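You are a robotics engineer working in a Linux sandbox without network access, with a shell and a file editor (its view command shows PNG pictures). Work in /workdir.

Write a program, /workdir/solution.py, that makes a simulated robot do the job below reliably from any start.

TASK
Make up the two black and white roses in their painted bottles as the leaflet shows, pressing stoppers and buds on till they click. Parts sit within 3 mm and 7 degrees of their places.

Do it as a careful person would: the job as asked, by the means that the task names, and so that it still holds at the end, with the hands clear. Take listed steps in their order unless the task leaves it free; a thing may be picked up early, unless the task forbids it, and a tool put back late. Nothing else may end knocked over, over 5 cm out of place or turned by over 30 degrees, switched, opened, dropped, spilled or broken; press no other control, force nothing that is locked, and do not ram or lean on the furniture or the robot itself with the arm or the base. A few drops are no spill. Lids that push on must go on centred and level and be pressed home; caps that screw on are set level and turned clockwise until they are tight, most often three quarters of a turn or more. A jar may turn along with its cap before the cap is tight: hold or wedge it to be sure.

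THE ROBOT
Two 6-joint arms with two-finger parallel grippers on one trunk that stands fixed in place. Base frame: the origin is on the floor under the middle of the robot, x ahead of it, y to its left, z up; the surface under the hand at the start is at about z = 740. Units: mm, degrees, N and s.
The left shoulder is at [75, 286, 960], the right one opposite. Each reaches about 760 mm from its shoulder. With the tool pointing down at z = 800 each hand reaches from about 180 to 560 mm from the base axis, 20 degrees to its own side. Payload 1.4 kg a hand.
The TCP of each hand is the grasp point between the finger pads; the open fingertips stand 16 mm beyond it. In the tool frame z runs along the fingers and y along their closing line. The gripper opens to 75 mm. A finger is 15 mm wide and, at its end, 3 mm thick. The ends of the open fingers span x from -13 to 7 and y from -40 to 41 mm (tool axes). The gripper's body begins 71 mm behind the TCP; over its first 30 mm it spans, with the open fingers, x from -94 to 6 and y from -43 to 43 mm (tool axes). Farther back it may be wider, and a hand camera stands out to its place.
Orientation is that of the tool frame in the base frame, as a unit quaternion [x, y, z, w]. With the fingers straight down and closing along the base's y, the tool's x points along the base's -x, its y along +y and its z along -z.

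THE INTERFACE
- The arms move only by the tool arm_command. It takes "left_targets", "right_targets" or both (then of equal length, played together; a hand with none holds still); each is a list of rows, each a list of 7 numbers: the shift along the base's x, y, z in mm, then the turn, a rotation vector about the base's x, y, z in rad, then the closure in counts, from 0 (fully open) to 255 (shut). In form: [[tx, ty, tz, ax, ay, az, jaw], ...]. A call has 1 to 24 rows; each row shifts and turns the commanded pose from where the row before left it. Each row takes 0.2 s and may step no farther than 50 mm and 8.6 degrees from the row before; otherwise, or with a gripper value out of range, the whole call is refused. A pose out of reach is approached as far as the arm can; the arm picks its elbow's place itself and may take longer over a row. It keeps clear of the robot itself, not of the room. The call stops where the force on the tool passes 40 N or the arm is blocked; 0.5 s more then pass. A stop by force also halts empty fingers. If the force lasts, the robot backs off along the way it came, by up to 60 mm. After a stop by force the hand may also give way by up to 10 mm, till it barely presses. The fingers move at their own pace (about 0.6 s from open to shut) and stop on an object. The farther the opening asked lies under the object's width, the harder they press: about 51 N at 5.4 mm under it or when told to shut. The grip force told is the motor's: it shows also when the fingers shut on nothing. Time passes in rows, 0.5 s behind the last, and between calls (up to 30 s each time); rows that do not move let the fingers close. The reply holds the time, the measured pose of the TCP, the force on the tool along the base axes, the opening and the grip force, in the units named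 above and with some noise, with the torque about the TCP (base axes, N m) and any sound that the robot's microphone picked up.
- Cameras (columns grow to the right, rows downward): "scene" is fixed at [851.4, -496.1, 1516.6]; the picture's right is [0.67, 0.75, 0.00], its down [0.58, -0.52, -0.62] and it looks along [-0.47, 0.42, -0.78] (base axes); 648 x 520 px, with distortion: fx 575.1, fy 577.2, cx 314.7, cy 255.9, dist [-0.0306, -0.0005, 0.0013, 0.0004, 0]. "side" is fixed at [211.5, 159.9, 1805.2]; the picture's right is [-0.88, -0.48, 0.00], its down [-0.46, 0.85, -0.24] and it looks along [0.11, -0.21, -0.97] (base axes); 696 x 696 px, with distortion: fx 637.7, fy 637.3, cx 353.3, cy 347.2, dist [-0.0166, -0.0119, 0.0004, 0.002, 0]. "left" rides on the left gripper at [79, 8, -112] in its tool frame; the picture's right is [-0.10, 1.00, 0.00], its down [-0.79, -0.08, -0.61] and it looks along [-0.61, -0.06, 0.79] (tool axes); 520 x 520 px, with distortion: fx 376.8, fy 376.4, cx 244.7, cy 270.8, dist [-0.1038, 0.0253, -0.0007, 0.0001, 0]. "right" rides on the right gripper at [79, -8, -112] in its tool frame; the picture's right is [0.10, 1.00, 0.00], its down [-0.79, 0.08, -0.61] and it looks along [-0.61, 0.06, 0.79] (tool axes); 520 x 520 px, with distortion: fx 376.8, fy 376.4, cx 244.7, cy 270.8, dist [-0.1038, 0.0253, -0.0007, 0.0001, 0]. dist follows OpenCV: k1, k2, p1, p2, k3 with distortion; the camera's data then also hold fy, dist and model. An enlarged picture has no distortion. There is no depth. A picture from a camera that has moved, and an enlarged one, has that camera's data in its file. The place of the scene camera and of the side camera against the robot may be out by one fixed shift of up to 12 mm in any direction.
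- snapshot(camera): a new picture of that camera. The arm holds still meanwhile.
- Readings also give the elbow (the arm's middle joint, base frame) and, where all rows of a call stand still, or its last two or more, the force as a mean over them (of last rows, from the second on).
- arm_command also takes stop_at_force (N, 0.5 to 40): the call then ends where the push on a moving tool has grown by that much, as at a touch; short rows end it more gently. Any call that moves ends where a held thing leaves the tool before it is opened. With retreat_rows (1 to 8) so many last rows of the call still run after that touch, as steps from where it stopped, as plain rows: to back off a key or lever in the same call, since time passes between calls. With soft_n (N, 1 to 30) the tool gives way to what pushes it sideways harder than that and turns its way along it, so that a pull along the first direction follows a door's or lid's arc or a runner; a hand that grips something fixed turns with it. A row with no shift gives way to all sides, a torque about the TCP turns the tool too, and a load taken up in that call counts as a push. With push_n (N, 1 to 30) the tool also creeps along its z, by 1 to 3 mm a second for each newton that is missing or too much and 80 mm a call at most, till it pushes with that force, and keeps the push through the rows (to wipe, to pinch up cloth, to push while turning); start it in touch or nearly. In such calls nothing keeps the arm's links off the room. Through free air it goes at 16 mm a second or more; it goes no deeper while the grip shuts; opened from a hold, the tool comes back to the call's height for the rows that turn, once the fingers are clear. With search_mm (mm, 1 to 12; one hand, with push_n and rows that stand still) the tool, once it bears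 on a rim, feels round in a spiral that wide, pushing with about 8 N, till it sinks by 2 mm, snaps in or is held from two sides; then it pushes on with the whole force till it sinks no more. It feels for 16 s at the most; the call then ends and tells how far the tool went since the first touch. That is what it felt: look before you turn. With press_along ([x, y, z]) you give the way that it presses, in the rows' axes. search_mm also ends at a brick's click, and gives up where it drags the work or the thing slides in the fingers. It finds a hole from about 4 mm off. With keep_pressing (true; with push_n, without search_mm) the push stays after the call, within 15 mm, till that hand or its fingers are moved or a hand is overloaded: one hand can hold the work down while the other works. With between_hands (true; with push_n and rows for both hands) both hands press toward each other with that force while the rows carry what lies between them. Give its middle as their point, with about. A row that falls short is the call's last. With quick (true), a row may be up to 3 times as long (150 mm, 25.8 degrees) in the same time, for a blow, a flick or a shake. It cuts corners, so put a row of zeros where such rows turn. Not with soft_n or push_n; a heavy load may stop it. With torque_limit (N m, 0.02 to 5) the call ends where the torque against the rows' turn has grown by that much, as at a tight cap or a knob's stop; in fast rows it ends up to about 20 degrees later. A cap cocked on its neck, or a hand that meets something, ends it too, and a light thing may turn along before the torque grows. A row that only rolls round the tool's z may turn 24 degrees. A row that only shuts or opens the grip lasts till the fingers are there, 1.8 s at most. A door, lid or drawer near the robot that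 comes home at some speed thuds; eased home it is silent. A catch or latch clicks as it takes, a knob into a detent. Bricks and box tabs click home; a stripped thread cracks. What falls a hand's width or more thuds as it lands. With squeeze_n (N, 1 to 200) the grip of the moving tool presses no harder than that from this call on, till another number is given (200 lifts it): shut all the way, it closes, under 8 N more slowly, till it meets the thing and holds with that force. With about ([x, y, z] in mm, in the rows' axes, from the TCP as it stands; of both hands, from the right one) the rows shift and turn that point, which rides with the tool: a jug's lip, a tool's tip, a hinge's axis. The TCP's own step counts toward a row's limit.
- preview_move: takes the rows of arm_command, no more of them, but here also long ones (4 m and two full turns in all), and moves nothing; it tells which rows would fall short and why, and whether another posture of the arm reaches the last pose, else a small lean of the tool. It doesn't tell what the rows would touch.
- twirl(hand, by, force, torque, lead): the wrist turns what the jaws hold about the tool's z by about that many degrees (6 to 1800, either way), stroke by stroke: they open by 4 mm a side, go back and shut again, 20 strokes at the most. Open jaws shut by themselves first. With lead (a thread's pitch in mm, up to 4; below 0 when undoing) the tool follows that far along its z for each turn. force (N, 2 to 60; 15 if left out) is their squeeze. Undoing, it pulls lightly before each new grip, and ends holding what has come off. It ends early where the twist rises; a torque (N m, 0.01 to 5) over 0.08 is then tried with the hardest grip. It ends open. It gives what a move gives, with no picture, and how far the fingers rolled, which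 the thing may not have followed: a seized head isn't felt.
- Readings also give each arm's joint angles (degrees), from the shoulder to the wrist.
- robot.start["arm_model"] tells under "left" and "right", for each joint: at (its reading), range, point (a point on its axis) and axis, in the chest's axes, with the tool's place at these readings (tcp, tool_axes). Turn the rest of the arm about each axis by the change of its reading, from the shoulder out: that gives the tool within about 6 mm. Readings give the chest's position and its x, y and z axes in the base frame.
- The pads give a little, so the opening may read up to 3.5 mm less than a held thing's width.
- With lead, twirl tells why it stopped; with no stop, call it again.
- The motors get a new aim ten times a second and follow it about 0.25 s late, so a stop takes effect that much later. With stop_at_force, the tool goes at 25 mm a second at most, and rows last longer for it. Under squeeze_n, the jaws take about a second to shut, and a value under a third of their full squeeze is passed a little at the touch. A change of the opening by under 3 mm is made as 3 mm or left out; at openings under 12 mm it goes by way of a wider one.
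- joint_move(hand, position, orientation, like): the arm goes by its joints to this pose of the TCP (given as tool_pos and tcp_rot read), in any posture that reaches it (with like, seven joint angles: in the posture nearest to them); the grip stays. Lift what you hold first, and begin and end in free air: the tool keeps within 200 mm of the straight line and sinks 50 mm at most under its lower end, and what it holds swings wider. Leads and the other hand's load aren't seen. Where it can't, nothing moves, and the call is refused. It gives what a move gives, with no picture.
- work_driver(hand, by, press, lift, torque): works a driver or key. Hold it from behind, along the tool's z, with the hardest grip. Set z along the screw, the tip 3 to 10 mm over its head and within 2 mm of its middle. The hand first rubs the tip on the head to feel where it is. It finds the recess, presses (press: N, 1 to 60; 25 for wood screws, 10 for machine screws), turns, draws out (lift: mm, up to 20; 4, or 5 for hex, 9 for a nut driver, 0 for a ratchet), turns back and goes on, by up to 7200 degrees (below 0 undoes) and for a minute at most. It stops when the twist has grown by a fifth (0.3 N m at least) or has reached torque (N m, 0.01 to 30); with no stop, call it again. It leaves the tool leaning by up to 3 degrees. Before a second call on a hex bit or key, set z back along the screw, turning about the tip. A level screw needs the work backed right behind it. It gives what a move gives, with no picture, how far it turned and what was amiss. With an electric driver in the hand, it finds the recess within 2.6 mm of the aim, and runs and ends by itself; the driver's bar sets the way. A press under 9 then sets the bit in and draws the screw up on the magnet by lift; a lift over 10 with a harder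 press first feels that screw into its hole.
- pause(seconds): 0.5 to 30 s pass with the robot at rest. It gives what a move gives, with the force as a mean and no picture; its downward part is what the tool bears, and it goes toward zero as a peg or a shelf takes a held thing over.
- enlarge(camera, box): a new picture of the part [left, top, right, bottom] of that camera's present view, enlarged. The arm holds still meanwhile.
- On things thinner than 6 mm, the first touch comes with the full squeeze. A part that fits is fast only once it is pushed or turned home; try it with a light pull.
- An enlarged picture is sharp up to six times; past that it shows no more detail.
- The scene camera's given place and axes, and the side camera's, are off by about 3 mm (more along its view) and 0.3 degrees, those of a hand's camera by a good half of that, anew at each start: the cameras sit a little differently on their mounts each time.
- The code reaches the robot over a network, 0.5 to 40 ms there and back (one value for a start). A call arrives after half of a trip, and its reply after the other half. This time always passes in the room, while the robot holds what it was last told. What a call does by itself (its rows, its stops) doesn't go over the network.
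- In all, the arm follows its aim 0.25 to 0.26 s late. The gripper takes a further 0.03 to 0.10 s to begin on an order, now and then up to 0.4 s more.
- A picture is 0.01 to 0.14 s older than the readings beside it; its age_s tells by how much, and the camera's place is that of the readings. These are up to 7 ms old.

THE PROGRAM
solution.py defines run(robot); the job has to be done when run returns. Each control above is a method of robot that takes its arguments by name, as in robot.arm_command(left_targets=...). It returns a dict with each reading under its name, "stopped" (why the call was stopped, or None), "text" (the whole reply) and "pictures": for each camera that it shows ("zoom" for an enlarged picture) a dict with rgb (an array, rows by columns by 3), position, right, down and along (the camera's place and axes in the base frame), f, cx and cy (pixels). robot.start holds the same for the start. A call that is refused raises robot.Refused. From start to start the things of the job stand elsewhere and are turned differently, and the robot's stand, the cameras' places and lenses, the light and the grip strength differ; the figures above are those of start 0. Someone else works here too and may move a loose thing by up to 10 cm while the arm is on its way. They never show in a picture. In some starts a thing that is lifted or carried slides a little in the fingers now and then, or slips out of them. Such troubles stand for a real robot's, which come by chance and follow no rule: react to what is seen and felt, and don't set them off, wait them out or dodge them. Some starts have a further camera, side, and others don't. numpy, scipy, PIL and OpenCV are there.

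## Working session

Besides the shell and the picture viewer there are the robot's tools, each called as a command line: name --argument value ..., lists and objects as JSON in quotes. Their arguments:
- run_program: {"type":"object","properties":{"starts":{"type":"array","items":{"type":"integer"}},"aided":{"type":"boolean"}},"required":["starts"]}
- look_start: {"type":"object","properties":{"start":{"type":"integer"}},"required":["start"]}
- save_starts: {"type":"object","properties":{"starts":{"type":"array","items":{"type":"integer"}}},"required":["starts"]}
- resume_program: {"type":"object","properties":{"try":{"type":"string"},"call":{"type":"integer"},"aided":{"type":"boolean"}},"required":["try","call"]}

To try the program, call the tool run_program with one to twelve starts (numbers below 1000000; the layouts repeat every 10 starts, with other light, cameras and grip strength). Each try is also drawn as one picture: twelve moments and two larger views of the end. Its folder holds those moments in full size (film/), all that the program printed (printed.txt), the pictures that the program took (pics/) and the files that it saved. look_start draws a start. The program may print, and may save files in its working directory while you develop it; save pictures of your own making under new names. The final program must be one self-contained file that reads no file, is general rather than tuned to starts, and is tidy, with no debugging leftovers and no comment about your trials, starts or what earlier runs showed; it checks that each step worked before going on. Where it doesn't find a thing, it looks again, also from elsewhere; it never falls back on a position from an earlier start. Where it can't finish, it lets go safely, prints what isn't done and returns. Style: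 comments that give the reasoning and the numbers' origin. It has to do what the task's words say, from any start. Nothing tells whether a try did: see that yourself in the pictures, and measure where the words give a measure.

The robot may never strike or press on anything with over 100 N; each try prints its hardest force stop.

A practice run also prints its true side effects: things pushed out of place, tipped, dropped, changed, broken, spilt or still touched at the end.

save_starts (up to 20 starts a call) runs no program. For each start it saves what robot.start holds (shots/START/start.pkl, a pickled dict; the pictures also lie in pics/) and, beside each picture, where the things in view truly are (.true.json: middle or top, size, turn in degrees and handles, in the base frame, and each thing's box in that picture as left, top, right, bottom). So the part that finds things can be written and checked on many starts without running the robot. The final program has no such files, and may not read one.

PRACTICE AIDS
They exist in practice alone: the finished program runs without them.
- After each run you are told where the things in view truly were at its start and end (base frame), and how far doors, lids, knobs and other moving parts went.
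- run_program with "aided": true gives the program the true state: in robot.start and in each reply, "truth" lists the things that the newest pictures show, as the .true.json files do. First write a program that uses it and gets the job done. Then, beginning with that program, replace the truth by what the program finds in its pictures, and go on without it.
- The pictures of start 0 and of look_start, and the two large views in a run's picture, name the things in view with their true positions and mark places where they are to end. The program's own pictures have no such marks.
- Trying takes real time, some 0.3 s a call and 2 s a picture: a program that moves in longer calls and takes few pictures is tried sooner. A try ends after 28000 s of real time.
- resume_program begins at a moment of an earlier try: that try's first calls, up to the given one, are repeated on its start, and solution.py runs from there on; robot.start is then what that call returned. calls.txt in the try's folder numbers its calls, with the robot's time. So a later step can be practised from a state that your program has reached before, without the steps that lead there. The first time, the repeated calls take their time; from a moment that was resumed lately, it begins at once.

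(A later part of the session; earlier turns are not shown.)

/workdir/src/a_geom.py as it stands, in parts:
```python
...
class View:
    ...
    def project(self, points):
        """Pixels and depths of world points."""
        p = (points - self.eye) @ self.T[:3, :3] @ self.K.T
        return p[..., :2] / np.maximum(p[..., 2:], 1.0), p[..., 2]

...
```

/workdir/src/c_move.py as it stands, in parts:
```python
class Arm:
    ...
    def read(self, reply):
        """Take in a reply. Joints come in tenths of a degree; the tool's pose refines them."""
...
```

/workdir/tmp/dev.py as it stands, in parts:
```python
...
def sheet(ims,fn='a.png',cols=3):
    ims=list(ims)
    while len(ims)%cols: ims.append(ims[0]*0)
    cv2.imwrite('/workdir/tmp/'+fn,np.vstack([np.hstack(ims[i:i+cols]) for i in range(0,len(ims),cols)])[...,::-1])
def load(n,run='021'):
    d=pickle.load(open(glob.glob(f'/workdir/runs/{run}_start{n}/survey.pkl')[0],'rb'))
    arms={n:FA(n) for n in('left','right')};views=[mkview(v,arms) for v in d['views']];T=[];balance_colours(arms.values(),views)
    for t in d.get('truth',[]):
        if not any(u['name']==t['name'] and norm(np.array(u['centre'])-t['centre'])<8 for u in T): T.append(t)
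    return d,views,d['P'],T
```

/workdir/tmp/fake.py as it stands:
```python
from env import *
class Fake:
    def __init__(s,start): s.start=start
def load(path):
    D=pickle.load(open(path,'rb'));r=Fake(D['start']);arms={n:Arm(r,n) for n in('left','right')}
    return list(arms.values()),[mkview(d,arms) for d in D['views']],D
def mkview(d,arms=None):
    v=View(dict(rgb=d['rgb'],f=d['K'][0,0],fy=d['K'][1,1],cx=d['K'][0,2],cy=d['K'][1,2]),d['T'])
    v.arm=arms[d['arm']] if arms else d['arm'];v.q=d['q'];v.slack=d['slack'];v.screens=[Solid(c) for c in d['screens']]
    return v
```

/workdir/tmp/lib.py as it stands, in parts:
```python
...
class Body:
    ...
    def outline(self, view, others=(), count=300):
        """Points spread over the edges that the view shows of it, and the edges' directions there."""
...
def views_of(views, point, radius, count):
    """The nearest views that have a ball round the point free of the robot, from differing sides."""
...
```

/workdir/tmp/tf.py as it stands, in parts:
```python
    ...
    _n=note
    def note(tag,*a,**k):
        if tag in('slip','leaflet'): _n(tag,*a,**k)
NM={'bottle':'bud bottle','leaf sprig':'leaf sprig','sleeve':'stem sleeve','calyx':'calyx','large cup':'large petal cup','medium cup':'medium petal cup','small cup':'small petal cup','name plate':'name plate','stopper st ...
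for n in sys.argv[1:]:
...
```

```bash
cd /workdir/tmp && (python3 tf.py 30 31 32 33 34 > tfa.txt 2>&1 & python3 tf.py 35 36 37 38 39 > tfb.txt 2>&1; wait; cat tfa.txt tfb.txt | cut -c1-900)
```

```text
   0    0.0 base  at=[418.9,1.1,748.9] support=[0.7,0.45] 
   0    0.0 leaflet  n=130.0 foot=[636.8,28.2,740.0] span=[-177.8,216.2] normal=[-86.5,0.8,50.1] 
   0    0.0 in holder black name plate support=0.58 
   0    0.0 in holder black stopper stem support=0.7 
   0    0.0 in holder white stopper stem support=0.51 
   0    0.0 lump  colour=black at=[262.4,52.7,755.1] cells=245.0 best=[('small cup', np.float64(0.46)), ('small cup', np.float64(0.55))] fits=[('small cup', np.float64(0.6)), ('small cup', np.float64(0.21)), ('small cup', np.float64(0.22))] 
   0    0.0 lump  colour=black at=[295.5,106.6,770.2] cells=802.0 best=[('medium cup', np.float64(0.37)), ('medium cup', np.float64(0.59))] fits=[('medium cup', np.float64(0.5)), ('medium cup', np.float64(0.24)), ('medium cup', np.float64(0.33))] 
   0    0.0 lump  colour=black at=[323.0,175.6,756.8] cells=148.0 best=[('bud', np.float64(0.26)), ('bud', np.float64(0.27))] fits=[('bud', np.float64(0.58)), ('bud', np.float64(0.6)), ('bud', np.float64(0.59))] 
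   0    0.0 lump  colour=black at=[369.4,339.4,768.0] cells=1509.0 best=[('large cup', np.float64(0.27)), ('large cup', np.float64(0.7))] fits=[('large cup', np.float64(0.59))] 
   0    0.0 lump  colour=white at=[380.6,-177.1,756.7] cells=116.0 best=[('bud', np.float64(0.35)), ('bud', np.float64(0.35))] fits=[('bud', np.float64(0.46)), ('bud', np.float64(0.51)), ('bud', np.float64(0.46))] 
   0    0.0 lump  colour=white at=[414.6,-332.1,767.6] cells=1869.0 best=[('large cup', np.float64(0.58)), ('large cup', np.float64(0.72))] fits=[('large cup', np.float64(0.54)), ('large cup', np.float64(0.34)), ('large cup', np.float64(0.34))] 
   0    0.0 lump  colour=white at=[483.2,-167.9,770.6] cells=811.0 best=[('medium cup', np.float64(0.5)), ('medium cup', np.float64(0.64))] fits=[('medium cup', np.float64(0.5)), ('medium cup', np.float64(0.48)), ('medium cup', np.float64(0.28))] 
   0    0.0 lump  colour=white at=[568.4,425.2,767.6] cells=11765.0 best=[('large cup', np.float64(5.41)), ('large cup', np.float64(5.43))] fits=[] 
   0    0.0 lump  colour=white at=[623.8,-319.4,758.7] cells=316.0 best=[('small cup', np.float64(0.87)), ('small cup', np.float64(0.93))] fits=[('small cup', np.float64(0.41)), ('small cup', np.float64(0.42)), ('small cup', np.float64(0.22)), ('bud', np.float64(0.29))] 
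   0    0.0 lump  colour=white at=[611.0,-250.4,779.9] cells=169.0 best=[('bud', np.float64(1.34)), ('bud', np.float64(1.35))] fits=[('bud', np.float64(0.19)), ('bud', np.float64(0.12)), ('bud', np.float64(0.22)), ('small cup', np.float64(0.23))] 
   0    0.0 lump  colour=white at=[603.5,127.2,789.0] cells=16.0 best=[('bud', np.float64(1.12)), ('bud', np.float64(1.13))] fits=[('bud', np.float64(0.13)), ('bud', np.float64(0.15)), ('bud', np.float64(0.12)), ('small cup', np.float64(0.15))] 
   0    0.0 lump  colour=white at=[642.6,-467.2,784.0] cells=63.0 best=[('bud', np.float64(1.02)), ('bud', np.float64(1.05))] fits=[('bud', np.float64(0.11)), ('bud', np.float64(0.09)), ('bud', np.float64(0.09))] 
   0    0.0 lump  colour=white at=[751.5,441.8,785.2] cells=712.0 best=[('large cup', np.float64(3.29)), ('large cup', np.float64(3.33))] fits=[] 
   0    0.0 lump  colour=white at=[766.2,326.4,791.2] cells=10.0 best=[('medium cup', np.float64(1.06)), ('medium cup', np.float64(1.11))] fits=[('medium cup', np.float64(0.1)), ('medium cup', np.float64(0.15)), ('medium cup', np.float64(0.18))] 
   0    0.0 lump  colour=green at=[290.5,-276.7,762.8] cells=356.0 best=[('leaf sprig', np.float64(0.38)), ('leaf sprig', np.float64(0.47))] fits=[('leaf sprig', np.float64(0.52)), ('leaf sprig', np.float64(0.52)), ('leaf sprig', np.float64(0.52))] 
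   0    0.0 lump  colour=green at=[260.2,241.7,758.6] cells=54.0 best=[('sleeve', np.float64(0.81)), ('sleeve', np.float64(0.81))] fits=[('sleeve', np.float64(0.52)), ('sleeve', np.float64(0.52)), ('sleeve', np.float64(0.52)), ('calyx', np.float64(0.21))] 
   0    0.0 lump  colour=green at=[287.4,-124.5,759.7] cells=137.0 best=[('calyx', np.float64(0.16)), ('calyx', np.float64(0.2))] fits=[('calyx', np.float64(0.68)), ('calyx', np.float64(0.68)), ('calyx', np.float64(0.4))] 
   0    0.0 lump  colour=green at=[405.7,154.9,758.1] cells=102.0 best=[('calyx', np.float64(0.12)), ('calyx', np.float64(0.16))] fits=[('calyx', np.float64(0.71)), ('calyx', np.float64(0.43)), ('calyx', np.float64(0.43))] 
   0    0.0 lump  colour=green at=[561.7,189.9,763.8] cells=307.0 best=[('leaf sprig', np.float64(0.93)), ('leaf sprig', np.float64(1.15))] fits=[('leaf sprig', np.float64(0.53)), ('leaf sprig', np.float64(0.54))] 
   0    0.0 lump  colour=green at=[604.5,-121.0,755.5] cells=67.0 best=[('sleeve', np.float64(0.34)), ('sleeve', np.float64(0.34))] fits=[('sleeve', np.float64(0.57)), ('sleeve', np.float64(0.57)), ('sleeve', np.float64(0.57))] 
   0    0.0 lump  colour=pink at=[611.8,114.5,771.2] cells=1825.0 best=[('bottle', np.float64(0.55)), ('bottle', np.float64(0.79))] fits=[('bottle', np.float64(0.55)), ('bottle', np.float64(0.54))] 
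   0    0.0 lump  colour=pink at=[652.0,61.1,783.1] cells=39.0 best=[('bottle', np.float64(4.19)), ('bottle', np.float64(4.46))] fits=[] 
   0    0.0 lump  colour=blue at=[631.0,-250.1,767.3] cells=1230.0 best=[('bottle', np.float64(1.01)), ('bottle', np.float64(1.04))] fits=[('bottle', np.float64(0.36)), ('bottle', np.float64(0.37))] 
   0    0.0 lump  colour=blue at=[650.5,34.0,776.5] cells=16.0 best=[('bottle', np.float64(4.19)), ('bottle', np.float64(4.2))] fits=[] 
30 26s base [-6.1   6.07 -0.13] rest 10 | blue bottle s0.37 tilt0 err[-0.1 -0.4 -0. ] truetilt0; green sleeve s0.57 tilt179 err[0.2 0.6 1.8] truetilt0; green sleeve s0.52 tilt179 err[-0.   0.  -0.5] truetilt0; white small cup s0.42 tilt6 err[0.6 0.3 1. ] truetilt0; black bud s0.60 tilt92 at[331. 170. 758.]; white bud s0.51 tilt95 at[ 385. -182.  759.]
   0    0.0 base  at=[428.4,-5.7,748.9] support=[0.7,0.44] 
   0    0.0 leaflet  n=128.0 foot=[662.0,-56.2,740.0] span=[-168.1,219.7] normal=[-86.0,-11.2,49.9] 
   0    0.0 in holder black name plate support=0.57 
   0    0.0 in holder black stopper stem support=0.7 
   0    0.0 in holder white stopper stem support=0.58 
   0    0.0 lump  colour=black at=[274.0,287.5,761.5] cells=675.0 best=[('medium cup', np.float64(0.51)), ('medium cup', np.float64(0.68))] fits=[('medium cup', np.float64(0.58)), ('medium cup', np.float64(0.29)), ('medium cup', np.float64(0.35))] 
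   0    0.0 lump  colour=black at=[364.4,145.5,756.7] cells=113.0 best=[('bud', np.float64(0.37)), ('bud', np.float64(0.37))] fits=[('bud', np.float64(0.68)), ('bud', np.float64(0.68)), ('bud', np.float64(0.68))] 
   0    0.0 lump  colour=black at=[399.8,329.9,767.7] cells=1457.0 best=[('large cup', np.float64(0.34)), ('large cup', np.float64(0.47))] fits=[('large cup', np.float64(0.6)), ('large cup', np.float64(0.6))] 
   0    0.0 lump  colour=black at=[412.2,142.8,766.3] cells=285.0 best=[('small cup', np.float64(0.34)), ('small cup', np.float64(0.52))] fits=[('small cup', np.float64(0.54)), ('small cup', np.float64(0.29)), ('small cup', np.float64(0.31))] 
   0    0.0 lump  colour=white at=[235.0,-376.0,788.0] cells=7.0 best=[('small cup', np.float64(1.18)), ('bud', np.float64(1.3))] fits=[('small cup', np.float64(0.05)), ('bud', np.float64(0.06)), ('bud', np.float64(0.06)), ('small cup', np.float64(0.06))] 
   0    0.0 lump  colour=white at=[235.0,-257.6,780.1] cells=80.0 best=[('large cup', np.float64(1.85)), ('large cup', np.float64(1.91))] fits=[('large cup', np.float64(0.14))] 
   0    0.0 lump  colour=white at=[235.6,256.0,760.6] cells=7.0 best=[('bud', np.float64(1.06)), ('bud', np.float64(1.08))] fits=[('bud', np.float64(0.08)), ('bud', np.float64(0.07)), ('bud', np.float64(0.09)), ('small cup', np.float64(0.04))] 
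   0    0.0 lump  colour=white at=[381.2,-206.1,757.6] cells=138.0 best=[('bud', np.float64(0.15)), ('bud', np.float64(0.18))] fits=[('bud', np.float64(0.54)), ('bud', np.float64(0.53)), ('bud', np.float64(0.54))] 
   0    0.0 lump  colour=white at=[461.5,-287.4,771.8] cells=1391.0 best=[('large cup', np.float64(0.64)), ('large cup', np.float64(0.87))] fits=[('large cup', np.float64(0.53)), ('large cup', np.float64(0.27))] 
   0    0.0 lump  colour=white at=[461.3,-175.7,771.5] cells=752.0 best=[('medium cup', np.float64(0.78)), ('medium cup', np.float64(0.81))] fits=[('medium cup', np.float64(0.46)), ('medium cup', np.float64(0.46)), ('medium cup', np.float64(0.23))] 
   0    0.0 lump  colour=white at=[527.5,-77.6,784.8] cells=55.0 best=[('bud', np.float64(1.68)), ('bud', np.float64(1.68))] fits=[('bud', np.float64(0.13)), ('bud', np.float64(0.14)), ('bud', np.float64(0.12))] 
   0    0.0 lump  colour=white at=[528.8,97.8,785.6] cells=57.0 best=[('bud', np.float64(1.41)), ('bud', np.float64(1.42))] fits=[('bud', np.float64(0.06)), ('bud', np.float64(0.09)), ('bud', np.float64(0.09))] 
   0    0.0 lump  colour=white at=[542.8,-51.1,779.7] cells=49.0 best=[('bud', np.float64(1.87)), ('bud', np.float64(1.87))] fits=[('bud', np.float64(0.08)), ('bud', np.float64(0.12)), ('bud', np.float64(0.11))] 
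   0    0.0 lump  colour=white at=[547.0,72.6,785.7] cells=7.0 best=[('bud', np.float64(1.6)), ('bud', np.float64(1.61))] fits=[('bud', np.float64(0.08)), ('bud', np.float64(0.05)), ('bud', np.float64(0.07))] 
   0    0.0 lump  colour=white at=[573.5,-408.1,760.9] cells=340.0 best=[('small cup', np.float64(0.65)), ('small cup', np.float64(0.66))] fits=[('small cup', np.float64(0.23)), ('small cup', np.float64(0.27)), ('small cup', np.float64(0.41))] 
   0    0.0 lump  colour=white at=[646.7,-476.1,782.8] cells=61.0 best=[('bud', np.float64(1.1)), ('bud', np.float64(1.13))] fits=[('bud', np.float64(0.12)), ('bud', np.float64(0.11)), ('bud', np.float64(0.12))] 
   0    0.0 lump  colour=white at=[760.1,392.0,788.9] cells=26.0 best=[('medium cup', np.float64(1.24)), ('medium cup', np.float64(1.3))] fits=[('medium cup', np.float64(0.19)), ('medium cup', np.float64(0.16)), ('medium cup', np.float64(0.11)), ('small cup', np.float64(0.08))] 
   0    0.0 lump  colour=white at=[767.0,444.4,791.5] cells=22.0 best=[('large cup', np.float64(3.05)), ('large cup', np.float64(3.06))] fits=[] 
   0    0.0 lump  colour=green at=[312.7,113.2,764.8] cells=64.0 best=[('sleeve', np.float64(0.28)), ('sleeve', np.float64(0.29))] fits=[('sleeve', np.float64(0.58)), ('sleeve', np.float64(0.57)), ('sleeve', np.float64(0.58))] 
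   0    0.0 lump  colour=green at=[356.9,-97.7,764.4] cells=58.0 best=[('sleeve', np.float64(0.39)), ('sleeve', np.float64(0.39))] fits=[('sleeve', np.float64(0.55)), ('sleeve', np.float64(0.55)), ('sleeve', np.float64(0.55))] 
   0    0.0 lump  colour=green at=[494.8,154.1,757.0] cells=113.0 best=[('calyx', np.float64(0.2)), ('calyx', np.float64(0.2))] fits=[('calyx', np.float64(0.68)), ('calyx', np.float64(0.68)), ('calyx', np.float64(0.39))] 
   0    0.0 lump  colour=green at=[519.1,-402.5,753.7] cells=174.0 best=[('calyx', np.float64(0.32)), ('calyx', np.float64(0.39))] fits=[('calyx', np.float64(0.61)), ('calyx', np.float64(0.34)), ('calyx', np.float64(0.35))] 
   0    0.0 lump  colour=green at=[653.0,-373.8,755.4] cells=328.0 best=[('leaf sprig', np.float64(1.08)), ('leaf sprig', np.float64(1.33))] fits=[('leaf sprig', np.float64(0.39)), ('leaf sprig', np.float64(0.39))] 
   0    0.0 lump  colour=green at=[681.5,252.7,753.7] cells=156.0 best=[('leaf sprig', np.float64(1.53)), ('leaf sprig', np.float64(1.64))] fits=[('leaf sprig', np.float64(0.59)), ('leaf sprig', np.float64(0.58)), ('leaf sprig', np.float64(0.08)), ('sleeve', np.float64(0.21))] 
   0    0.0 lump  colour=pink at=[547.5,92.5,767.3] cells=1070.0 best=[('bottle', np.float64(0.7)), ('bottle', np.float64(1.14))] fits=[('bottle', np.float64(0.43))] 
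   0    0.0 lump  colour=pink at=[676.1,-31.2,781.7] cells=21.0 best=[('bottle', np.float64(4.26)), ('bottle', np.float64(4.26))] fits=[] 
   0    0.0 lump  colour=blue at=[544.3,-71.2,770.4] cells=679.0 best=[('bottle', np.float64(1.1)), ('bottle', np.float64(1.45))] fits=[('bottle', np.float64(0.43))] 
31 28s base [ 3.35 -0.74 -0.11] rest 16 | pink bottle s0.43 tilt0 err[ 0.2 -0.1  0.2] truetilt0; blue bottle s0.43 tilt0 err[ 0.1  0.1 -0.1] truetilt0; green leaf sprig s0.39 tilt1 err[ 0.1 -0.7 -0.8] truetilt0; white small cup s0.41 tilt4 err[0.3 0.1 1.1] truetilt0; black bud s0.68 tilt89 at[360. 146. 758.]; white bud s0.54 tilt88 at[ 379. -206.  758.]
   0    0.0 base  at=[405.1,-3.1,748.9] support=[0.73,0.46] 
   0    0.0 leaflet  n=79.0 foot=[650.2,29.8,740.0] span=[-110.7,271.7] normal=[-86.2,7.4,50.1] 
   0    0.0 in holder black name plate support=0.63 
   0    0.0 in holder black stopper stem support=0.72 
   0    0.0 in holder white stopper stem support=0.58 
   0    0.0 lump  colour=black at=[251.0,91.9,759.4] cells=287.0 best=[('small cup', np.float64(0.81)), ('small cup', np.float64(0.93))] fits=[('small cup', np.float64(0.52)), ('small cup', np.float64(0.29)), ('small cup', np.float64(0.3))] 
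   0    0.0 lump  colour=black at=[267.2,329.8,767.9] cells=1657.0 best=[('large cup', np.float64(0.38)), ('large cup', np.float64(0.63))] fits=[('large cup', np.float64(0.52)), ('large cup', np.float64(0.3)), ('large cup', np.float64(0.31))] 
   0    0.0 lump  colour=black at=[377.5,292.7,756.9] cells=154.0 best=[('bud', np.float64(0.31)), ('bud', np.float64(0.32))] fits=[('bud', np.float64(0.67)), ('bud', np.float64(0.67)), ('bud', np.float64(0.66))] 
   0    0.0 lump  colour=black at=[467.5,154.8,768.1] cells=815.0 best=[('medium cup', np.float64(0.33)), ('medium cup', np.float64(0.57))] fits=[('medium cup', np.float64(0.57)), ('medium cup', np.float64(0.3))] 
   0    0.0 lump  colour=white at=[282.0,-268.4,757.5] cells=150.0 best=[('bud', np.float64(0.29)), ('bud', np.float64(0.3))] fits=[('bud', np.float64(0.55)), ('bud', np.float64(0.54)), ('bud', np.float64(0.54))] 
   0    0.0 lump  colour=white at=[301.5,-155.8,769.1] cells=323.0 best=[('small cup', np.float64(0.38)), ('small cup', np.float64(0.52))] fits=[('small cup', np.float64(0.46)), ('small cup', np.float64(0.31)), ('small cup', np.float64(0.3))] 
   0    0.0 lump  colour=white at=[496.1,-165.6,771.3] cells=1455.0 best=[('large cup', np.float64(0.52)), ('large cup', np.float64(0.67))] fits=[('large cup', np.float64(0.51)), ('large cup', np.float64(0.5)), ('large cup', np.float64(0.28))] 
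   0    0.0 lump  colour=white at=[554.8,424.9,767.2] cells=11385.0 best=[('large cup', np.float64(5.17)), ('large cup', np.float64(5.19))] fits=[] 
   0    0.0 lump  colour=white at=[623.3,-378.1,760.9] cells=565.0 best=[('medium cup', np.float64(0.83)), ('medium cup', np.float64(0.9))] fits=[('medium cup', np.float64(0.43)), ('medium cup', np.float64(0.24)), ('medium cup', np.float64(0.24))] 
   0    0.0 lump  colour=white at=[633.5,204.1,770.1] cells=143.0 best=[('medium cup', np.float64(2.11)), ('medium cup', np.float64(2.11))] fits=[] 
   0    0.0 lump  colour=white at=[760.4,434.5,787.0] cells=317.0 best=[('large cup', np.float64(2.89)), ('medium cup', np.float64(2.98))] fits=[] 
< truncated lines 80-253 >
...1.79))] fits=[('medium cup', np.float64(0.42)), ('medium cup', np.float64(0.43))] 
   0    0.0 lump  colour=green at=[267.6,133.1,750.8] cells=96.0 best=[('calyx', np.float64(0.22)), ('calyx', np.float64(0.25))] fits=[('calyx', np.float64(0.54)), ('calyx', np.float64(0.54)), ('calyx', np.float64(0.28))] 
   0    0.0 lump  colour=green at=[324.0,-170.5,756.9] cells=102.0 best=[('calyx', np.float64(0.13)), ('calyx', np.float64(0.2))] fits=[('calyx', np.float64(0.6)), ('calyx', np.float64(0.37)), ('calyx', np.float64(0.37))] 
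   0    0.0 lump  colour=green at=[402.8,-206.0,764.8] cells=67.0 best=[('sleeve', np.float64(0.57)), ('sleeve', np.float64(0.57))] fits=[('sleeve', np.float64(0.47)), ('sleeve', np.float64(0.47)), ('sleeve', np.float64(0.47)), ('calyx', np.float64(0.19))] 
   0    0.0 lump  colour=green at=[488.3,224.2,765.2] cells=50.0 best=[('sleeve', np.float64(0.4)), ('sleeve', np.float64(0.4))] fits=[('sleeve', np.float64(0.53)), ('sleeve', np.float64(0.53))] 
   0    0.0 lump  colour=green at=[602.2,221.3,754.6] cells=225.0 best=[('leaf sprig', np.float64(1.03)), ('leaf sprig', np.float64(1.11))] fits=[('leaf sprig', np.float64(0.53)), ('leaf sprig', np.float64(0.52)), ('leaf sprig', np.float64(0.53))] 
   0    0.0 lump  colour=green at=[645.8,-422.3,755.0] cells=300.0 best=[('leaf sprig', np.float64(1.0)), ('leaf sprig', np.float64(1.53))] fits=[('leaf sprig', np.float64(0.37))] 
   0    0.0 lump  colour=pink at=[575.9,41.3,769.0] cells=1040.0 best=[('bottle', np.float64(0.34)), ('bottle', np.float64(1.45))] fits=[('bottle', np.float64(0.38))] 
   0    0.0 lump  colour=pink at=[630.5,33.3,779.1] cells=30.0 best=[('bottle', np.float64(0.2)), ('bottle', np.float64(1.19))] fits=[('bottle', np.float64(0.38))] 
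   0    0.0 lump  colour=pink at=[661.3,-17.1,781.4] cells=14.0 best=[('bottle', np.float64(4.22)), ('bottle', np.float64(4.62))] fits=[] 
   0    0.0 lump  colour=blue at=[522.3,-220.4,768.3] cells=721.0 best=[('bottle', np.float64(1.27)), ('bottle', np.float64(1.46))] fits=[('bottle', np.float64(0.29)), ('bottle', np.float64(0.12))] 
   0    0.0 lump  colour=blue at=[655.7,-44.4,776.0] cells=11.0 best=[('bottle', np.float64(4.23)), ('bottle', np.float64(4.25))] fits=[] 
37 21s base [-0.96 -4.06 -0.16] rest 11 | pink bottle s0.38 tilt0 err[-0.2 -0.3 -0.2] truetilt0; MISSING blue bottle; green leaf sprig s0.37 tilt1 err[-0.1 -0.3 -1.1] truetilt0; green sleeve s0.53 tilt179 err[-0.2 -0.4 -0.1] truetilt0; green sleeve s0.47 tilt179 err[ 0.1  0.2 -0.2] truetilt0; white large cup s0.42 tilt3 err[ 0.  -0.5  2.6] truetilt0; white medium cup s0.43 tilt59 err[-0.1 -0.1 -0.3] truetilt59; black bud s0.64 tilt93 at[371. 242. 759.]; white bud s0.60 tilt95 at[ 448. -374.  759.]
   0    0.0 base  at=[413.1,45.4,748.9] support=[0.74,0.47] 
   0    0.0 leaflet  n=106.0 foot=[647.3,25.8,740.0] span=[-209.3,203.1] normal=[-86.4,5.6,50.0] 
   0    0.0 in holder black name plate support=0.6 
   0    0.0 in holder black stopper stem support=0.68 
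   0    0.0 in holder white stopper stem support=0.54 
   0    0.0 lump  colour=black at=[287.4,377.6,756.1] cells=147.0 best=[('bud', np.float64(0.41)), ('bud', np.float64(0.42))] fits=[('bud', np.float64(0.63)), ('bud', np.float64(0.65)), ('bud', np.float64(0.65))] 
   0    0.0 lump  colour=black at=[330.9,156.8,765.9] cells=313.0 best=[('small cup', np.float64(0.27)), ('small cup', np.float64(0.46))] fits=[('small cup', np.float64(0.57)), ('small cup', np.float64(0.31)), ('small cup', np.float64(0.32))] 
   0    0.0 lump  colour=black at=[355.1,301.4,767.6] cells=1529.0 best=[('large cup', np.float64(0.26)), ('large cup', np.float64(0.58))] fits=[('large cup', np.float64(0.58)), ('large cup', np.float64(0.33))] 
   0    0.0 lump  colour=black at=[455.8,282.0,768.0] cells=852.0 best=[('medium cup', np.float64(0.33)), ('medium cup', np.float64(0.57))] fits=[('medium cup', np.float64(0.54)), ('medium cup', np.float64(0.34)), ('medium cup', np.float64(0.29))] 
   0    0.0 lump  colour=black at=[657.7,-136.0,787.3] cells=6.0 best=[('bud', np.float64(1.83)), ('bud', np.float64(1.84))] fits=[('bud', np.float64(0.26)), ('bud', np.float64(0.2)), ('bud', np.float64(0.26))] 
   0    0.0 lump  colour=black at=[655.5,-134.0,778.0] cells=8.0 best=[('bud', np.float64(2.14)), ('bud', np.float64(2.15))] fits=[] 
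   0    0.0 lump  colour=white at=[321.7,-63.8,758.2] cells=168.0 best=[('bud', np.float64(0.15)), ('bud', np.float64(0.16))] fits=[('bud', np.float64(0.64)), ('bud', np.float64(0.65)), ('bud', np.float64(0.61))] 
   0    0.0 lump  colour=white at=[380.3,-82.8,785.3] cells=31.0 best=[('bud', np.float64(1.67)), ('bud', np.float64(1.68))] fits=[('bud', np.float64(0.09)), ('bud', np.float64(0.07)), ('bud', np.float64(0.09))] 
   0    0.0 lump  colour=white at=[415.1,-245.4,771.6] cells=1466.0 best=[('large cup', np.float64(0.49)), ('large cup', np.float64(0.71))] fits=[('large cup', np.float64(0.57)), ('large cup', np.float64(0.57)), ('large cup', np.float64(0.25))] 
   0    0.0 lump  colour=white at=[483.7,-143.8,768.5] cells=292.0 best=[('small cup', np.float64(0.61)), ('small cup', np.float64(0.73))] fits=[('small cup', np.float64(0.48)), ('small cup', np.float64(0.3)), ('small cup', np.float64(0.27))] 
   0    0.0 lump  colour=white at=[586.1,-91.0,759.5] cells=538.0 best=[('medium cup', np.float64(0.81)), ('medium cup', np.float64(0.82))] fits=[('medium cup', np.float64(0.62)), ('medium cup', np.float64(0.62)), ('medium cup', np.float64(0.63))] 
   0    0.0 lump  colour=white at=[611.7,164.4,788.4] cells=95.0 best=[('small cup', np.float64(1.09)), ('small cup', np.float64(1.11))] fits=[('small cup', np.float64(0.11)), ('small cup', np.float64(0.13)), ('small cup', np.float64(0.13))] 
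   0    0.0 lump  colour=white at=[630.3,-424.2,783.8] cells=66.0 best=[('bud', np.float64(1.14)), ('bud', np.float64(1.14))] fits=[('bud', np.float64(0.13)), ('bud', np.float64(0.11)), ('bud', np.float64(0.1))] 
   0    0.0 lump  colour=white at=[624.1,185.7,776.0] cells=7.0 best=[('bud', np.float64(1.75)), ('bud', np.float64(1.75))] fits=[('bud', np.float64(0.07)), ('bud', np.float64(0.05)), ('bud', np.float64(0.07))] 
   0    0.0 lump  colour=white at=[763.6,437.9,788.6] cells=118.0 best=[('large cup', np.float64(2.97)), ('large cup', np.float64(3.01))] fits=[] 
   0    0.0 lump  colour=white at=[765.6,345.4,790.6] cells=35.0 best=[('large cup', np.float64(1.55)), ('large cup', np.float64(1.64))] fits=[('large cup', np.float64(0.28)), ('large cup', np.float64(0.29)), ('large cup', np.float64(0.2))] 
   0    0.0 lump  colour=green at=[263.7,129.2,750.1] cells=52.0 best=[('calyx', np.float64(0.22)), ('calyx', np.float64(0.22))] fits=[('calyx', np.float64(0.58)), ('calyx', np.float64(0.58)), ('calyx', np.float64(0.3))] 
   0    0.0 lump  colour=green at=[286.1,-178.5,763.3] cells=298.0 best=[('leaf sprig', np.float64(0.7)), ('leaf sprig', np.float64(1.03))] fits=[('leaf sprig', np.float64(0.56)), ('leaf sprig', np.float64(0.56))] 
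   0    0.0 lump  colour=green at=[283.7,275.5,764.6] cells=69.0 best=[('sleeve', np.float64(0.42)), ('sleeve', np.float64(0.42))] fits=[('sleeve', np.float64(0.52)), ('sleeve', np.float64(0.53)), ('sleeve', np.float64(0.53))] 
   0    0.0 lump  colour=green at=[517.5,365.7,762.8] cells=353.0 best=[('leaf sprig', np.float64(0.62)), ('leaf sprig', np.float64(0.63))] fits=[('leaf sprig', np.float64(0.58)), ('leaf sprig', np.float64(0.59)), ('leaf sprig', np.float64(0.58))] 
   0    0.0 lump  colour=green at=[568.5,-358.6,750.6] cells=122.0 best=[('calyx', np.float64(0.3)), ('calyx', np.float64(0.41))] fits=[('calyx', np.float64(0.66)), ('calyx', np.float64(0.33)), ('calyx', np.float64(0.33))] 
   0    0.0 lump  colour=green at=[602.8,-231.8,756.0] cells=68.0 best=[('sleeve', np.float64(0.36)), ('sleeve', np.float64(0.36))] fits=[('sleeve', np.float64(0.55)), ('sleeve', np.float64(0.55)), ('sleeve', np.float64(0.55))] 
   0    0.0 lump  colour=pink at=[616.3,162.6,772.1] cells=1885.0 best=[('bottle', np.float64(1.0)), ('bottle', np.float64(1.02))] fits=[('bottle', np.float64(0.53)), ('bottle', np.float64(0.53))] 
   0    0.0 lump  colour=pink at=[668.5,81.5,781.9] cells=19.0 best=[('bottle', np.float64(3.91)), ('bottle', np.float64(4.72))] fits=[] 
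   0    0.0 lump  colour=blue at=[396.8,-97.2,771.8] cells=616.0 best=[('bottle', np.float64(1.37)), ('bottle', np.float64(1.55))] fits=[('bottle', np.float64(0.45)), ('bottle', np.float64(0.08)), ('bottle', np.float64(0.09))] 
   0    0.0 lump  colour=blue at=[663.3,54.4,776.0] cells=15.0 best=[('bottle', np.float64(4.34)), ('bottle', np.float64(4.39))] fits=[] 
38 23s base [-11.92   0.43  -0.15] rest 13 | green sleeve s0.53 tilt179 err[-0.9  0.1 -0.5] truetilt0; black bud s0.65 tilt94 at[300. 378. 759.]; white bud s0.65 tilt87 at[333. -64. 759.]
   0    0.0 base  at=[471.8,-43.7,748.9] support=[0.72,0.47] 
   0    0.0 leaflet  n=113.0 foot=[683.0,7.2,740.0] span=[-166.6,225.1] normal=[-86.0,9.0,50.2] 
   0    0.0 in holder black name plate support=0.47 
   0    0.0 in holder black stopper stem support=0.69 
   0    0.0 in holder white stopper stem support=0.49 
   0    0.0 lump  colour=black at=[255.7,-196.0,748.7] cells=6.0 best=[('small cup', np.float64(0.73)), ('small cup', np.float64(0.88))] fits=[('small cup', np.float64(0.03)), ('small cup', np.float64(0.05)), ('small cup', np.float64(0.07)), ('medium cup', np.float64(0.03))] 
   0    0.0 lump  colour=black at=[267.9,-195.7,763.1] cells=14.0 best=[('small cup', np.float64(1.4)), ('medium cup', np.float64(1.4))] fits=[('small cup', np.float64(0.05)), ('medium cup', np.float64(0.07)), ('small cup', np.float64(0.04)), ('medium cup', np.float64(0.06))] 
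   0    0.0 lump  colour=black at=[343.8,164.9,756.9] cells=121.0 best=[('bud', np.float64(0.36)), ('bud', np.float64(0.38))] fits=[('bud', np.float64(0.67)), ('bud', np.float64(0.63)), ('bud', np.float64(0.61))] 
   0    0.0 lump  colour=black at=[382.6,251.6,768.6] cells=1436.0 best=[('large cup', np.float64(0.17)), ('large cup', np.float64(0.58))] fits=[('large cup', np.float64(0.53))] 
   0    0.0 lump  colour=black at=[382.5,67.9,768.8] cells=816.0 best=[('medium cup', np.float64(0.46)), ('medium cup', np.float64(0.79))] fits=[('medium cup', np.float64(0.49)), ('medium cup', np.float64(0.3))] 
   0    0.0 lump  colour=black at=[427.0,146.6,765.5] cells=291.0 best=[('small cup', np.float64(0.56)), ('small cup', np.float64(0.64))] fits=[('small cup', np.float64(0.53)), ('small cup', np.float64(0.3)), ('small cup', np.float64(0.34))] 
   0    0.0 lump  colour=black at=[596.0,-101.5,765.5] cells=8.0 best=[('bud', np.float64(1.53)), ('bud', np.float64(1.54))] fits=[('bud', np.float64(0.19)), ('bud', np.float64(0.14)), ('bud', np.float64(0.11))] 
   0    0.0 lump  colour=white at=[344.7,-366.2,769.5] cells=403.0 best=[('small cup', np.float64(0.21)), ('small cup', np.float64(0.39))] fits=[('small cup', np.float64(0.47)), ('small cup', np.float64(0.29)), ('small cup', np.float64(0.35))] 
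   0    0.0 lump  colour=white at=[353.8,-222.0,769.4] cells=1607.0 best=[('large cup', np.float64(0.4)), ('large cup', np.float64(0.52))] fits=[('large cup', np.float64(0.45)), ('large cup', np.float64(0.3)), ('large cup', np.float64(0.3))] 
   0    0.0 lump  colour=white at=[505.0,-293.4,784.6] cells=49.0 best=[('bud', np.float64(2.11)), ('bud', np.float64(2.11))] fits=[] 
   0    0.0 lump  colour=white at=[522.8,-319.4,776.3] cells=68.0 best=[('small cup', np.float64(2.18)), ('small cup', np.float64(2.19))] fits=[] 
   0    0.0 lump  colour=white at=[565.2,68.8,784.9] cells=66.0 best=[('bud', np.float64(1.42)), ('bud', np.float64(1.42))] fits=[('bud', np.float64(0.11)), ('bud', np.float64(0.08)), ('bud', np.float64(0.1))] 
   0    0.0 lump  colour=white at=[595.3,-96.6,759.3] cells=129.0 best=[('bud', np.float64(0.44)), ('bud', np.float64(0.46))] fits=[('bud', np.float64(0.46)), ('bud', np.float64(0.48)), ('bud', np.float64(0.47))] 
   0    0.0 lump  colour=white at=[671.7,-382.9,762.4] cells=909.0 best=[('medium cup', np.float64(0.69)), ('medium cup', np.float64(0.73))] fits=[('medium cup', np.float64(0.49)), ('medium cup', np.float64(0.46)), ('medium cup', np.float64(0.24))] 
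   0    0.0 lump  colour=white at=[764.1,334.4,791.5] cells=15.0 best=[('large cup', np.float64(1.33)), ('large cup', np.float64(1.48))] fits=[('large cup', np.float64(0.26)), ('large cup', np.float64(0.06)), ('large cup', np.float64(0.17))] 
   0    0.0 lump  colour=white at=[763.9,447.0,791.0] cells=62.0 best=[('large cup', np.float64(2.32)), ('large cup', np.float64(2.33))] fits=[] 
   0    0.0 lump  colour=green at=[375.5,6.9,765.9] cells=59.0 best=[('sleeve', np.float64(0.42)), ('sleeve', np.float64(0.43))] fits=[('sleeve', np.float64(0.52)), ('sleeve', np.float64(0.53)), ('sleeve', np.float64(0.53))] 
   0    0.0 lump  colour=green at=[384.4,-158.0,765.4] cells=59.0 best=[('sleeve', np.float64(0.33)), ('sleeve', np.float64(0.33))] fits=[('sleeve', np.float64(0.47)), ('sleeve', np.float64(0.48)), ('sleeve', np.float64(0.48))] 
   0    0.0 lump  colour=green at=[405.2,-299.1,756.6] cells=118.0 best=[('calyx', np.float64(0.14)), ('calyx', np.float64(0.2))] fits=[('calyx', np.float64(0.66)), ('calyx', np.float64(0.4)), ('calyx', np.float64(0.41))] 
   0    0.0 lump  colour=green at=[493.9,-226.0,762.1] cells=249.0 best=[('leaf sprig', np.float64(1.42)), ('leaf sprig', np.float64(1.54))] fits=[('leaf sprig', np.float64(0.48)), ('leaf sprig', np.float64(0.49)), ('leaf sprig', np.float64(0.49))] 
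   0    0.0 lump  colour=green at=[481.9,133.5,757.1] cells=102.0 best=[('calyx', np.float64(0.24)), ('calyx', np.float64(0.25))] fits=[('calyx', np.float64(0.66)), ('calyx', np.float64(0.63)), ('calyx', np.float64(0.38))] 
   0    0.0 lump  colour=green at=[658.6,277.2,754.2] cells=190.0 best=[('leaf sprig', np.float64(1.25)), ('leaf sprig', np.float64(1.26))] fits=[('leaf sprig', np.float64(0.52)), ('leaf sprig', np.float64(0.53))] 
   0    0.0 lump  colour=pink at=[583.1,60.7,768.3] cells=1159.0 best=[('bottle', np.float64(0.38)), ('bottle', np.float64(1.21))] fits=[('bottle', np.float64(0.42))] 
   0    0.0 lump  colour=pink at=[639.7,-477.9,764.6] cells=484.0 best=[('bottle', np.float64(2.48)), ('bottle', np.float64(2.54))] fits=[] 
   0    0.0 lump  colour=pink at=[699.7,21.6,783.9] cells=43.0 best=[('bottle', np.float64(4.42)), ('bottle', np.float64(4.76))] fits=[] 
   0    0.0 lump  colour=blue at=[518.9,-307.7,768.1] cells=645.0 best=[('bottle', np.float64(1.44)), ('bottle', np.float64(1.79))] fits=[('bottle', np.float64(0.36))] 
   0    0.0 lump  colour=blue at=[695.3,-5.9,777.1] cells=15.0 best=[('bottle', np.float64(4.12)), ('bottle', np.float64(4.13))] fits=[] 
39 23s base [-3.15 11.28 -0.13] rest 16 | pink bottle s0.42 tilt0 err[-0.1  0.  -0.2] truetilt0; blue bottle s0.36 tilt0 err[0.6 0.3 0.8] truetilt0; black bud s0.67 tilt87 at[352. 156. 758.]; white bud s0.48 tilt91 at[ 601. -108.  758.]
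```

```bash
cd /workdir/tmp && cat tfa.txt tfb.txt | grep -E '^3[0-9] ' | sed -E 's/green sleeve s[0-9.]+ tilt1(7|8)[0-9] err\[[^]]*\] truetilt0;//g' | cut -c1-700
python3 - <<'E'
import re
s=open('tf.py').read()
s=s.replace("""    _n=note
    def note(tag,*a,**k):
        if tag in('slip','leaflet'): _n(tag,*a,**k)""","""    import dev
    dev.note=lambda *a,**k:None""")
open('tf.py','w').write(s)
E
```

```text
30 26s base [-6.1   6.07 -0.13] rest 10 | blue bottle s0.37 tilt0 err[-0.1 -0.4 -0. ] truetilt0;   white small cup s0.42 tilt6 err[0.6 0.3 1. ] truetilt0; black bud s0.60 tilt92 at[331. 170. 758.]; white bud s0.51 tilt95 at[ 385. -182.  759.]
31 28s base [ 3.35 -0.74 -0.11] rest 16 | pink bottle s0.43 tilt0 err[ 0.2 -0.1  0.2] truetilt0; blue bottle s0.43 tilt0 err[ 0.1  0.1 -0.1] truetilt0; green leaf sprig s0.39 tilt1 err[ 0.1 -0.7 -0.8] truetilt0; white small cup s0.41 tilt4 err[0.3 0.1 1.1] truetilt0; black bud s0.68 tilt89 at[360. 146. 758.]; white bud s0.54 tilt88 at[ 379. -206.  758.]
32 19s base [-19.88   1.88  -0.06] rest 8 |  white medium cup s0.43 tilt3 err[ 1.3 -0.2 -0. ] truetilt0; black bud s0.67 tilt91 at[400. 291. 758.]; white bud s0.55 tilt89 at[ 300. -270.  759.]
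33 24s base [-1.76 -7.76 -0.13] rest 21 | pink bottle s0.42 tilt0 err[-0.5  0.5  0.1] truetilt0; MISSING blue bottle; white stopper stem s0.43 tilt0 at[ 575. -195.  810.]; MISSING green leaf sprig;   white large cup s0.43 tilt3 err[-0.7 -0.4  3.2] truetilt0; white small cup s0.47 tilt2 err[-0.   0.3  3.1] truetilt0; black bud s0.60 tilt89 at[326. 136. 749.]; white bud s0.52 tilt93 at[ 602. -347.  749.]
34 31s base [11.31 -5.17 -0.11] rest 24 | blue bottle s0.43 tilt0 err[0.1 0.5 0.2] truetilt0;  black bud s0.67 tilt92 at[323. 127. 758.]; white bud s0.45 tilt95 at[ 630. -343.  749.]
35 30s base [ 4.57  0.71 -0.17] rest 24 | MISSING blue bottle; green leaf sprig s0.42 tilt40 err[-0.4 -0.1 -1.1] truetilt40; white large cup s0.43 tilt3 err[0.4 1.  2.6] truetilt0; white medium cup s0.45 tilt4 err[-0.3 -1.   2.1] truetilt0; white small cup s0.45 tilt2 err[0.1 0.  3.3] truetilt0; black bud s0.67 tilt87 at[410. 386. 758.]; white bud s0.62 tilt95 at[ 424. -300.  759.]
36 24s base [-4.52 -0.34 -0.16] rest 13 | blue bottle s0.36 tilt0 err[-0.3  0.1  0.8] truetilt0;  white medium cup s0.44 tilt4 err[-1.5 -0.4  0.7] truetilt0; white small cup s0.44 tilt6 err[-1.2  0.3  1.6] truetilt0; black bud s0.64 tilt94 at[484. 332. 757.]; white bud s0.62 tilt94 at[ 293. -139.  759.]
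37 21s base [-0.96 -4.06 -0.16] rest 11 | pink bottle s0.38 tilt0 err[-0.2 -0.3 -0.2] truetilt0; MISSING blue bottle; green leaf sprig s0.37 tilt1 err[-0.1 -0.3 -1.1] truetilt0;   white large cup s0.42 tilt3 err[ 0.  -0.5  2.6] truetilt0; white medium cup s0.43 tilt59 err[-0.1 -0.1 -0.3] truetilt59; black bud s0.64 tilt93 at[371. 242. 759.]; white bud s0.60 tilt95 at[ 448. -374.  759.]
38 23s base [-11.92   0.43  -0.15] rest 13 |  black bud s0.65 tilt94 at[300. 378. 759.]; white bud s0.65 tilt87 at[333. -64. 759.]
39 23s base [-3.15 11.28 -0.13] rest 16 | pink bottle s0.42 tilt0 err[-0.1  0.  -0.2] truetilt0; blue bottle s0.36 tilt0 err[0.6 0.3 0.8] truetilt0; black bud s0.67 tilt87 at[352. 156. 758.]; white bud s0.48 tilt91 at[ 601. -108.  758.]
```

```bash
cd /workdir/tmp && grep -E 'lump|^3[0-9] ' tfa.txt tfb.txt | sed -E 's/np.float64//g; s/tf..txt: +0 +0.0 lump +//' | awk '/colour=blue|colour=green/ {buf=buf"\n"$0} /^tf..txt:3[0-9] /{ if ($0 ~ /:3[357] /) print substr($0,1,12) buf; buf=""}' | grep -v calyx | cut -c1-220; cat shapes_dev.py | head -30; python3 - <<'E'
from dev import *
d,V,P,T=load(33)
for t in T:
    if 'leaf' in t['name'] or 'bottle' in t['name']: print(t)
E
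```

```text
tfa.txt:33 2
colour=green at=[414.5,-216.2,763.0] cells=259.0 best=[('leaf sprig', (0.91)), ('leaf sprig', (0.99))] fits=[('leaf sprig', (0.5)), ('leaf sprig', (0.5))] 
colour=green at=[476.3,-239.9,764.3] cells=51.0 best=[('sleeve', (0.65)), ('sleeve', (0.65))] fits=[('sleeve', (0.45)), ('sleeve', (0.45)), ('sleeve', (0.45))] 
colour=green at=[538.9,221.5,763.3] cells=52.0 best=[('sleeve', (0.5)), ('sleeve', (0.5))] fits=[('sleeve', (0.53)), ('sleeve', (0.53)), ('sleeve', (0.53))] 
colour=blue at=[502.9,-190.6,768.4] cells=627.0 best=[('bottle', (1.12)), ('bottle', (1.54))] fits=[('bottle', (0.32))] 
colour=blue at=[714.2,44.8,776.0] cells=16.0 best=[('bottle', (4.21)), ('bottle', (4.23))] fits=[] 
tfb.txt:35 3
colour=green at=[307.0,-433.5,748.9] cells=13.0 best=[('sleeve', (2.29)), ('sleeve', (2.29))] fits=[] 
colour=green at=[618.4,321.5,763.0] cells=432.0 best=[('leaf sprig', (1.39)), ('leaf sprig', (1.48))] fits=[('leaf sprig', (0.56)), ('leaf sprig', (0.17)), ('leaf sprig', (0.17))] 
colour=green at=[616.1,-333.0,755.7] cells=324.0 best=[('leaf sprig', (0.69)), ('leaf sprig', (0.97))] fits=[('leaf sprig', (0.42)), ('leaf sprig', (0.42))] 
colour=green at=[633.0,-184.3,763.5] cells=53.0 best=[('sleeve', (0.4)), ('sleeve', (0.4))] fits=[('sleeve', (0.47)), ('sleeve', (0.47)), ('sleeve', (0.46))] 
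colour=blue at=[523.4,-143.9,768.6] cells=500.0 best=[('bottle', (1.46)), ('bottle', (1.49))] fits=[('bottle', (0.27)), ('bottle', (0.26)), ('bottle', (0.1))] 
colour=blue at=[724.7,53.1,776.0] cells=7.0 best=[('bottle', (4.38)), ('bottle', (4.43))] fits=[] 
tfb.txt:37 2
colour=green at=[488.3,224.2,765.2] cells=50.0 best=[('sleeve', (0.4)), ('sleeve', (0.4))] fits=[('sleeve', (0.53)), ('sleeve', (0.53))] 
colour=green at=[602.2,221.3,754.6] cells=225.0 best=[('leaf sprig', (1.03)), ('leaf sprig', (1.11))] fits=[('leaf sprig', (0.53)), ('leaf sprig', (0.52)), ('leaf sprig', (0.53))] 
colour=green at=[645.8,-422.3,755.0] cells=300.0 best=[('leaf sprig', (1.0)), ('leaf sprig', (1.53))] fits=[('leaf sprig', (0.37))] 
colour=blue at=[522.3,-220.4,768.3] cells=721.0 best=[('bottle', (1.27)), ('bottle', (1.46))] fits=[('bottle', (0.29)), ('bottle', (0.12))] 
colour=blue at=[655.7,-44.4,776.0] cells=11.0 best=[('bottle', (4.23)), ('bottle', (4.25))] fits=[] 
from fake import *
def lathe_(profile,count=20):
    return np.array([ring(max(r,.01),z,count) for r,z in profile])
def slab(outline,low,high):
    o=np.array(outline,float);m=o.mean(0)
    return np.array([np.c_[m+(o-m)*s,np.full(len(o),z)] for s,z in((1e-3,low),(1,low),(1,high),(1e-3,high))])
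def rect(a,b,c=(0,0)): return np.array([(a,b),(-a,b),(-a,-b),(a,-b)])/2+c
def tube(ro,ri,lo,hi,n=20): return lathe([(ri,lo),(ro,lo),(ro,hi),(ri,hi)],n)
def cup(n,p):
    H,z0,dip,spi,th,hr,hh,br=p[:8];rs=p[8:]
    u=np.tile((np.arange(8)-4)/4,n);a=np.arange(8*n)*np.pi/4/n-np.pi/n
    t=np.array([0,.08,.22,.45,.72,1.])
    f=t[:,None]*(1-dip*u**2*t[:,None]);z=z0+(H-z0)*f
    r=np.interp(f,t,rs)+spi*np.where(u==-1,0,u)*f
    o=np.stack([r*np.cos(a),r*np.sin(a),z],-1);i=np.stack([(r-th)*np.cos(a),(r-th)*np.sin(a),z+th*(1-t[:,None])],-1)
    i[0,:,:2]*=.9
    return [tube(hr,br,0,hh),np.concatenate([o,i[::-1]])]
def draw(view,bodies,others=(),size=520,gam=.7,slip=None):
    im=(255*(view.rgb/255.)**gam).astype(np.uint8);k=size/520
    im=cv2.resize(im,(size,size),interpolation=cv2.INTER_AREA)
    for b in bodies:
        P,_=b.outline(view,[*others,*[o for o in bodies if o is not b]],500)
        for x,y in (view.project(P)[0]+.5)*k-.5: cv2.circle(im,(int(x*16),int(y*16)),8,(255,0,0),-1,16,4)
    return im
def sheet(ims,fn,cols=3):
    ims=list(ims)
    while len(ims)%cols: ims.append(ims[0]*0)
    cv2.imwrite('/workdir/tmp/'+fn,np.vstack([np.hstack(ims[i:i+cols]) for i in range(0,len(ims),cols)])[...,::-1])
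def tune(make,p,sd,groups,iters=14,reach=2.5):
    """groups: list of [T,views]; joint fit of shape parameters, poses and view shifts"""
{'name': 'bud bottle', 'centre': [729.0, 295.0, 797.0], 'size': [45.0, 45.0, 115.0], 'yaw': 47.0, 'tilt': 0, 'foot_top_z': [740.0, 855.0]}
{'name': 'leaf sprig', 'centre': [656.0, 160.0, 750.0], 'size': [75.0, 20.0, 29.0], 'yaw': -101.0, 'tilt': 73, 'foot_top_z': [736.0, 764.0]}
{'name': 'bud bottle', 'centre': [509.0, -181.0, 796.0], 'size': [45.0, 45.0, 95.0], 'yaw': 30.0, 'tilt': 0, 'foot_top_z': [749.0, 844.0]}
{'name': 'leaf sprig', 'centre': [414.0, -210.0, 763.0], 'size': [75.0, 20.0, 29.0], 'yaw': 7.0, 'tilt': 0, 'foot_top_z': [749.0, 778.0]}
```

```bash
cd /workdir/tmp && cat > crop.py <<'E'
from dev import *
def crops(V,p,w=110,n=6,size=260,bodies=()):
    out=[]
    for v in views_of(V,np.array(p,float),10,n):
        c,dp=v.project(np.array(p,float));h=w/2*v.f/dp
        M=np.array([[size/2/h,0,size/2-c[0]*size/2/h],[0,size/2/h,size/2-c[1]*size/2/h]])
        im=cv2.warpAffine(v.rgb,M,(size,size),flags=cv2.INTER_CUBIC)
        for b in bodies:
            P,_=b.outline(v,[],200)
            for x,y in v.project(P)[0]@M[:,:2].T+M[:,2]: cv2.circle(im,(int(x*16),int(y*16)),8,(255,0,0),-1,16,4)
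        out.append(im)
    while len(out)<n: out.append(np.zeros((size,size,3),np.uint8))
    return out
E
python3 - <<'E'
from crop import *
d,V,P,T=load(33);a=crops(V,(654,152,750),n=5)
d,V,P,T=load(35);a+=crops(V,(523,-144,795),130,n=5)
sheet(a,cols=5)
E
```

```text
(no output)
```

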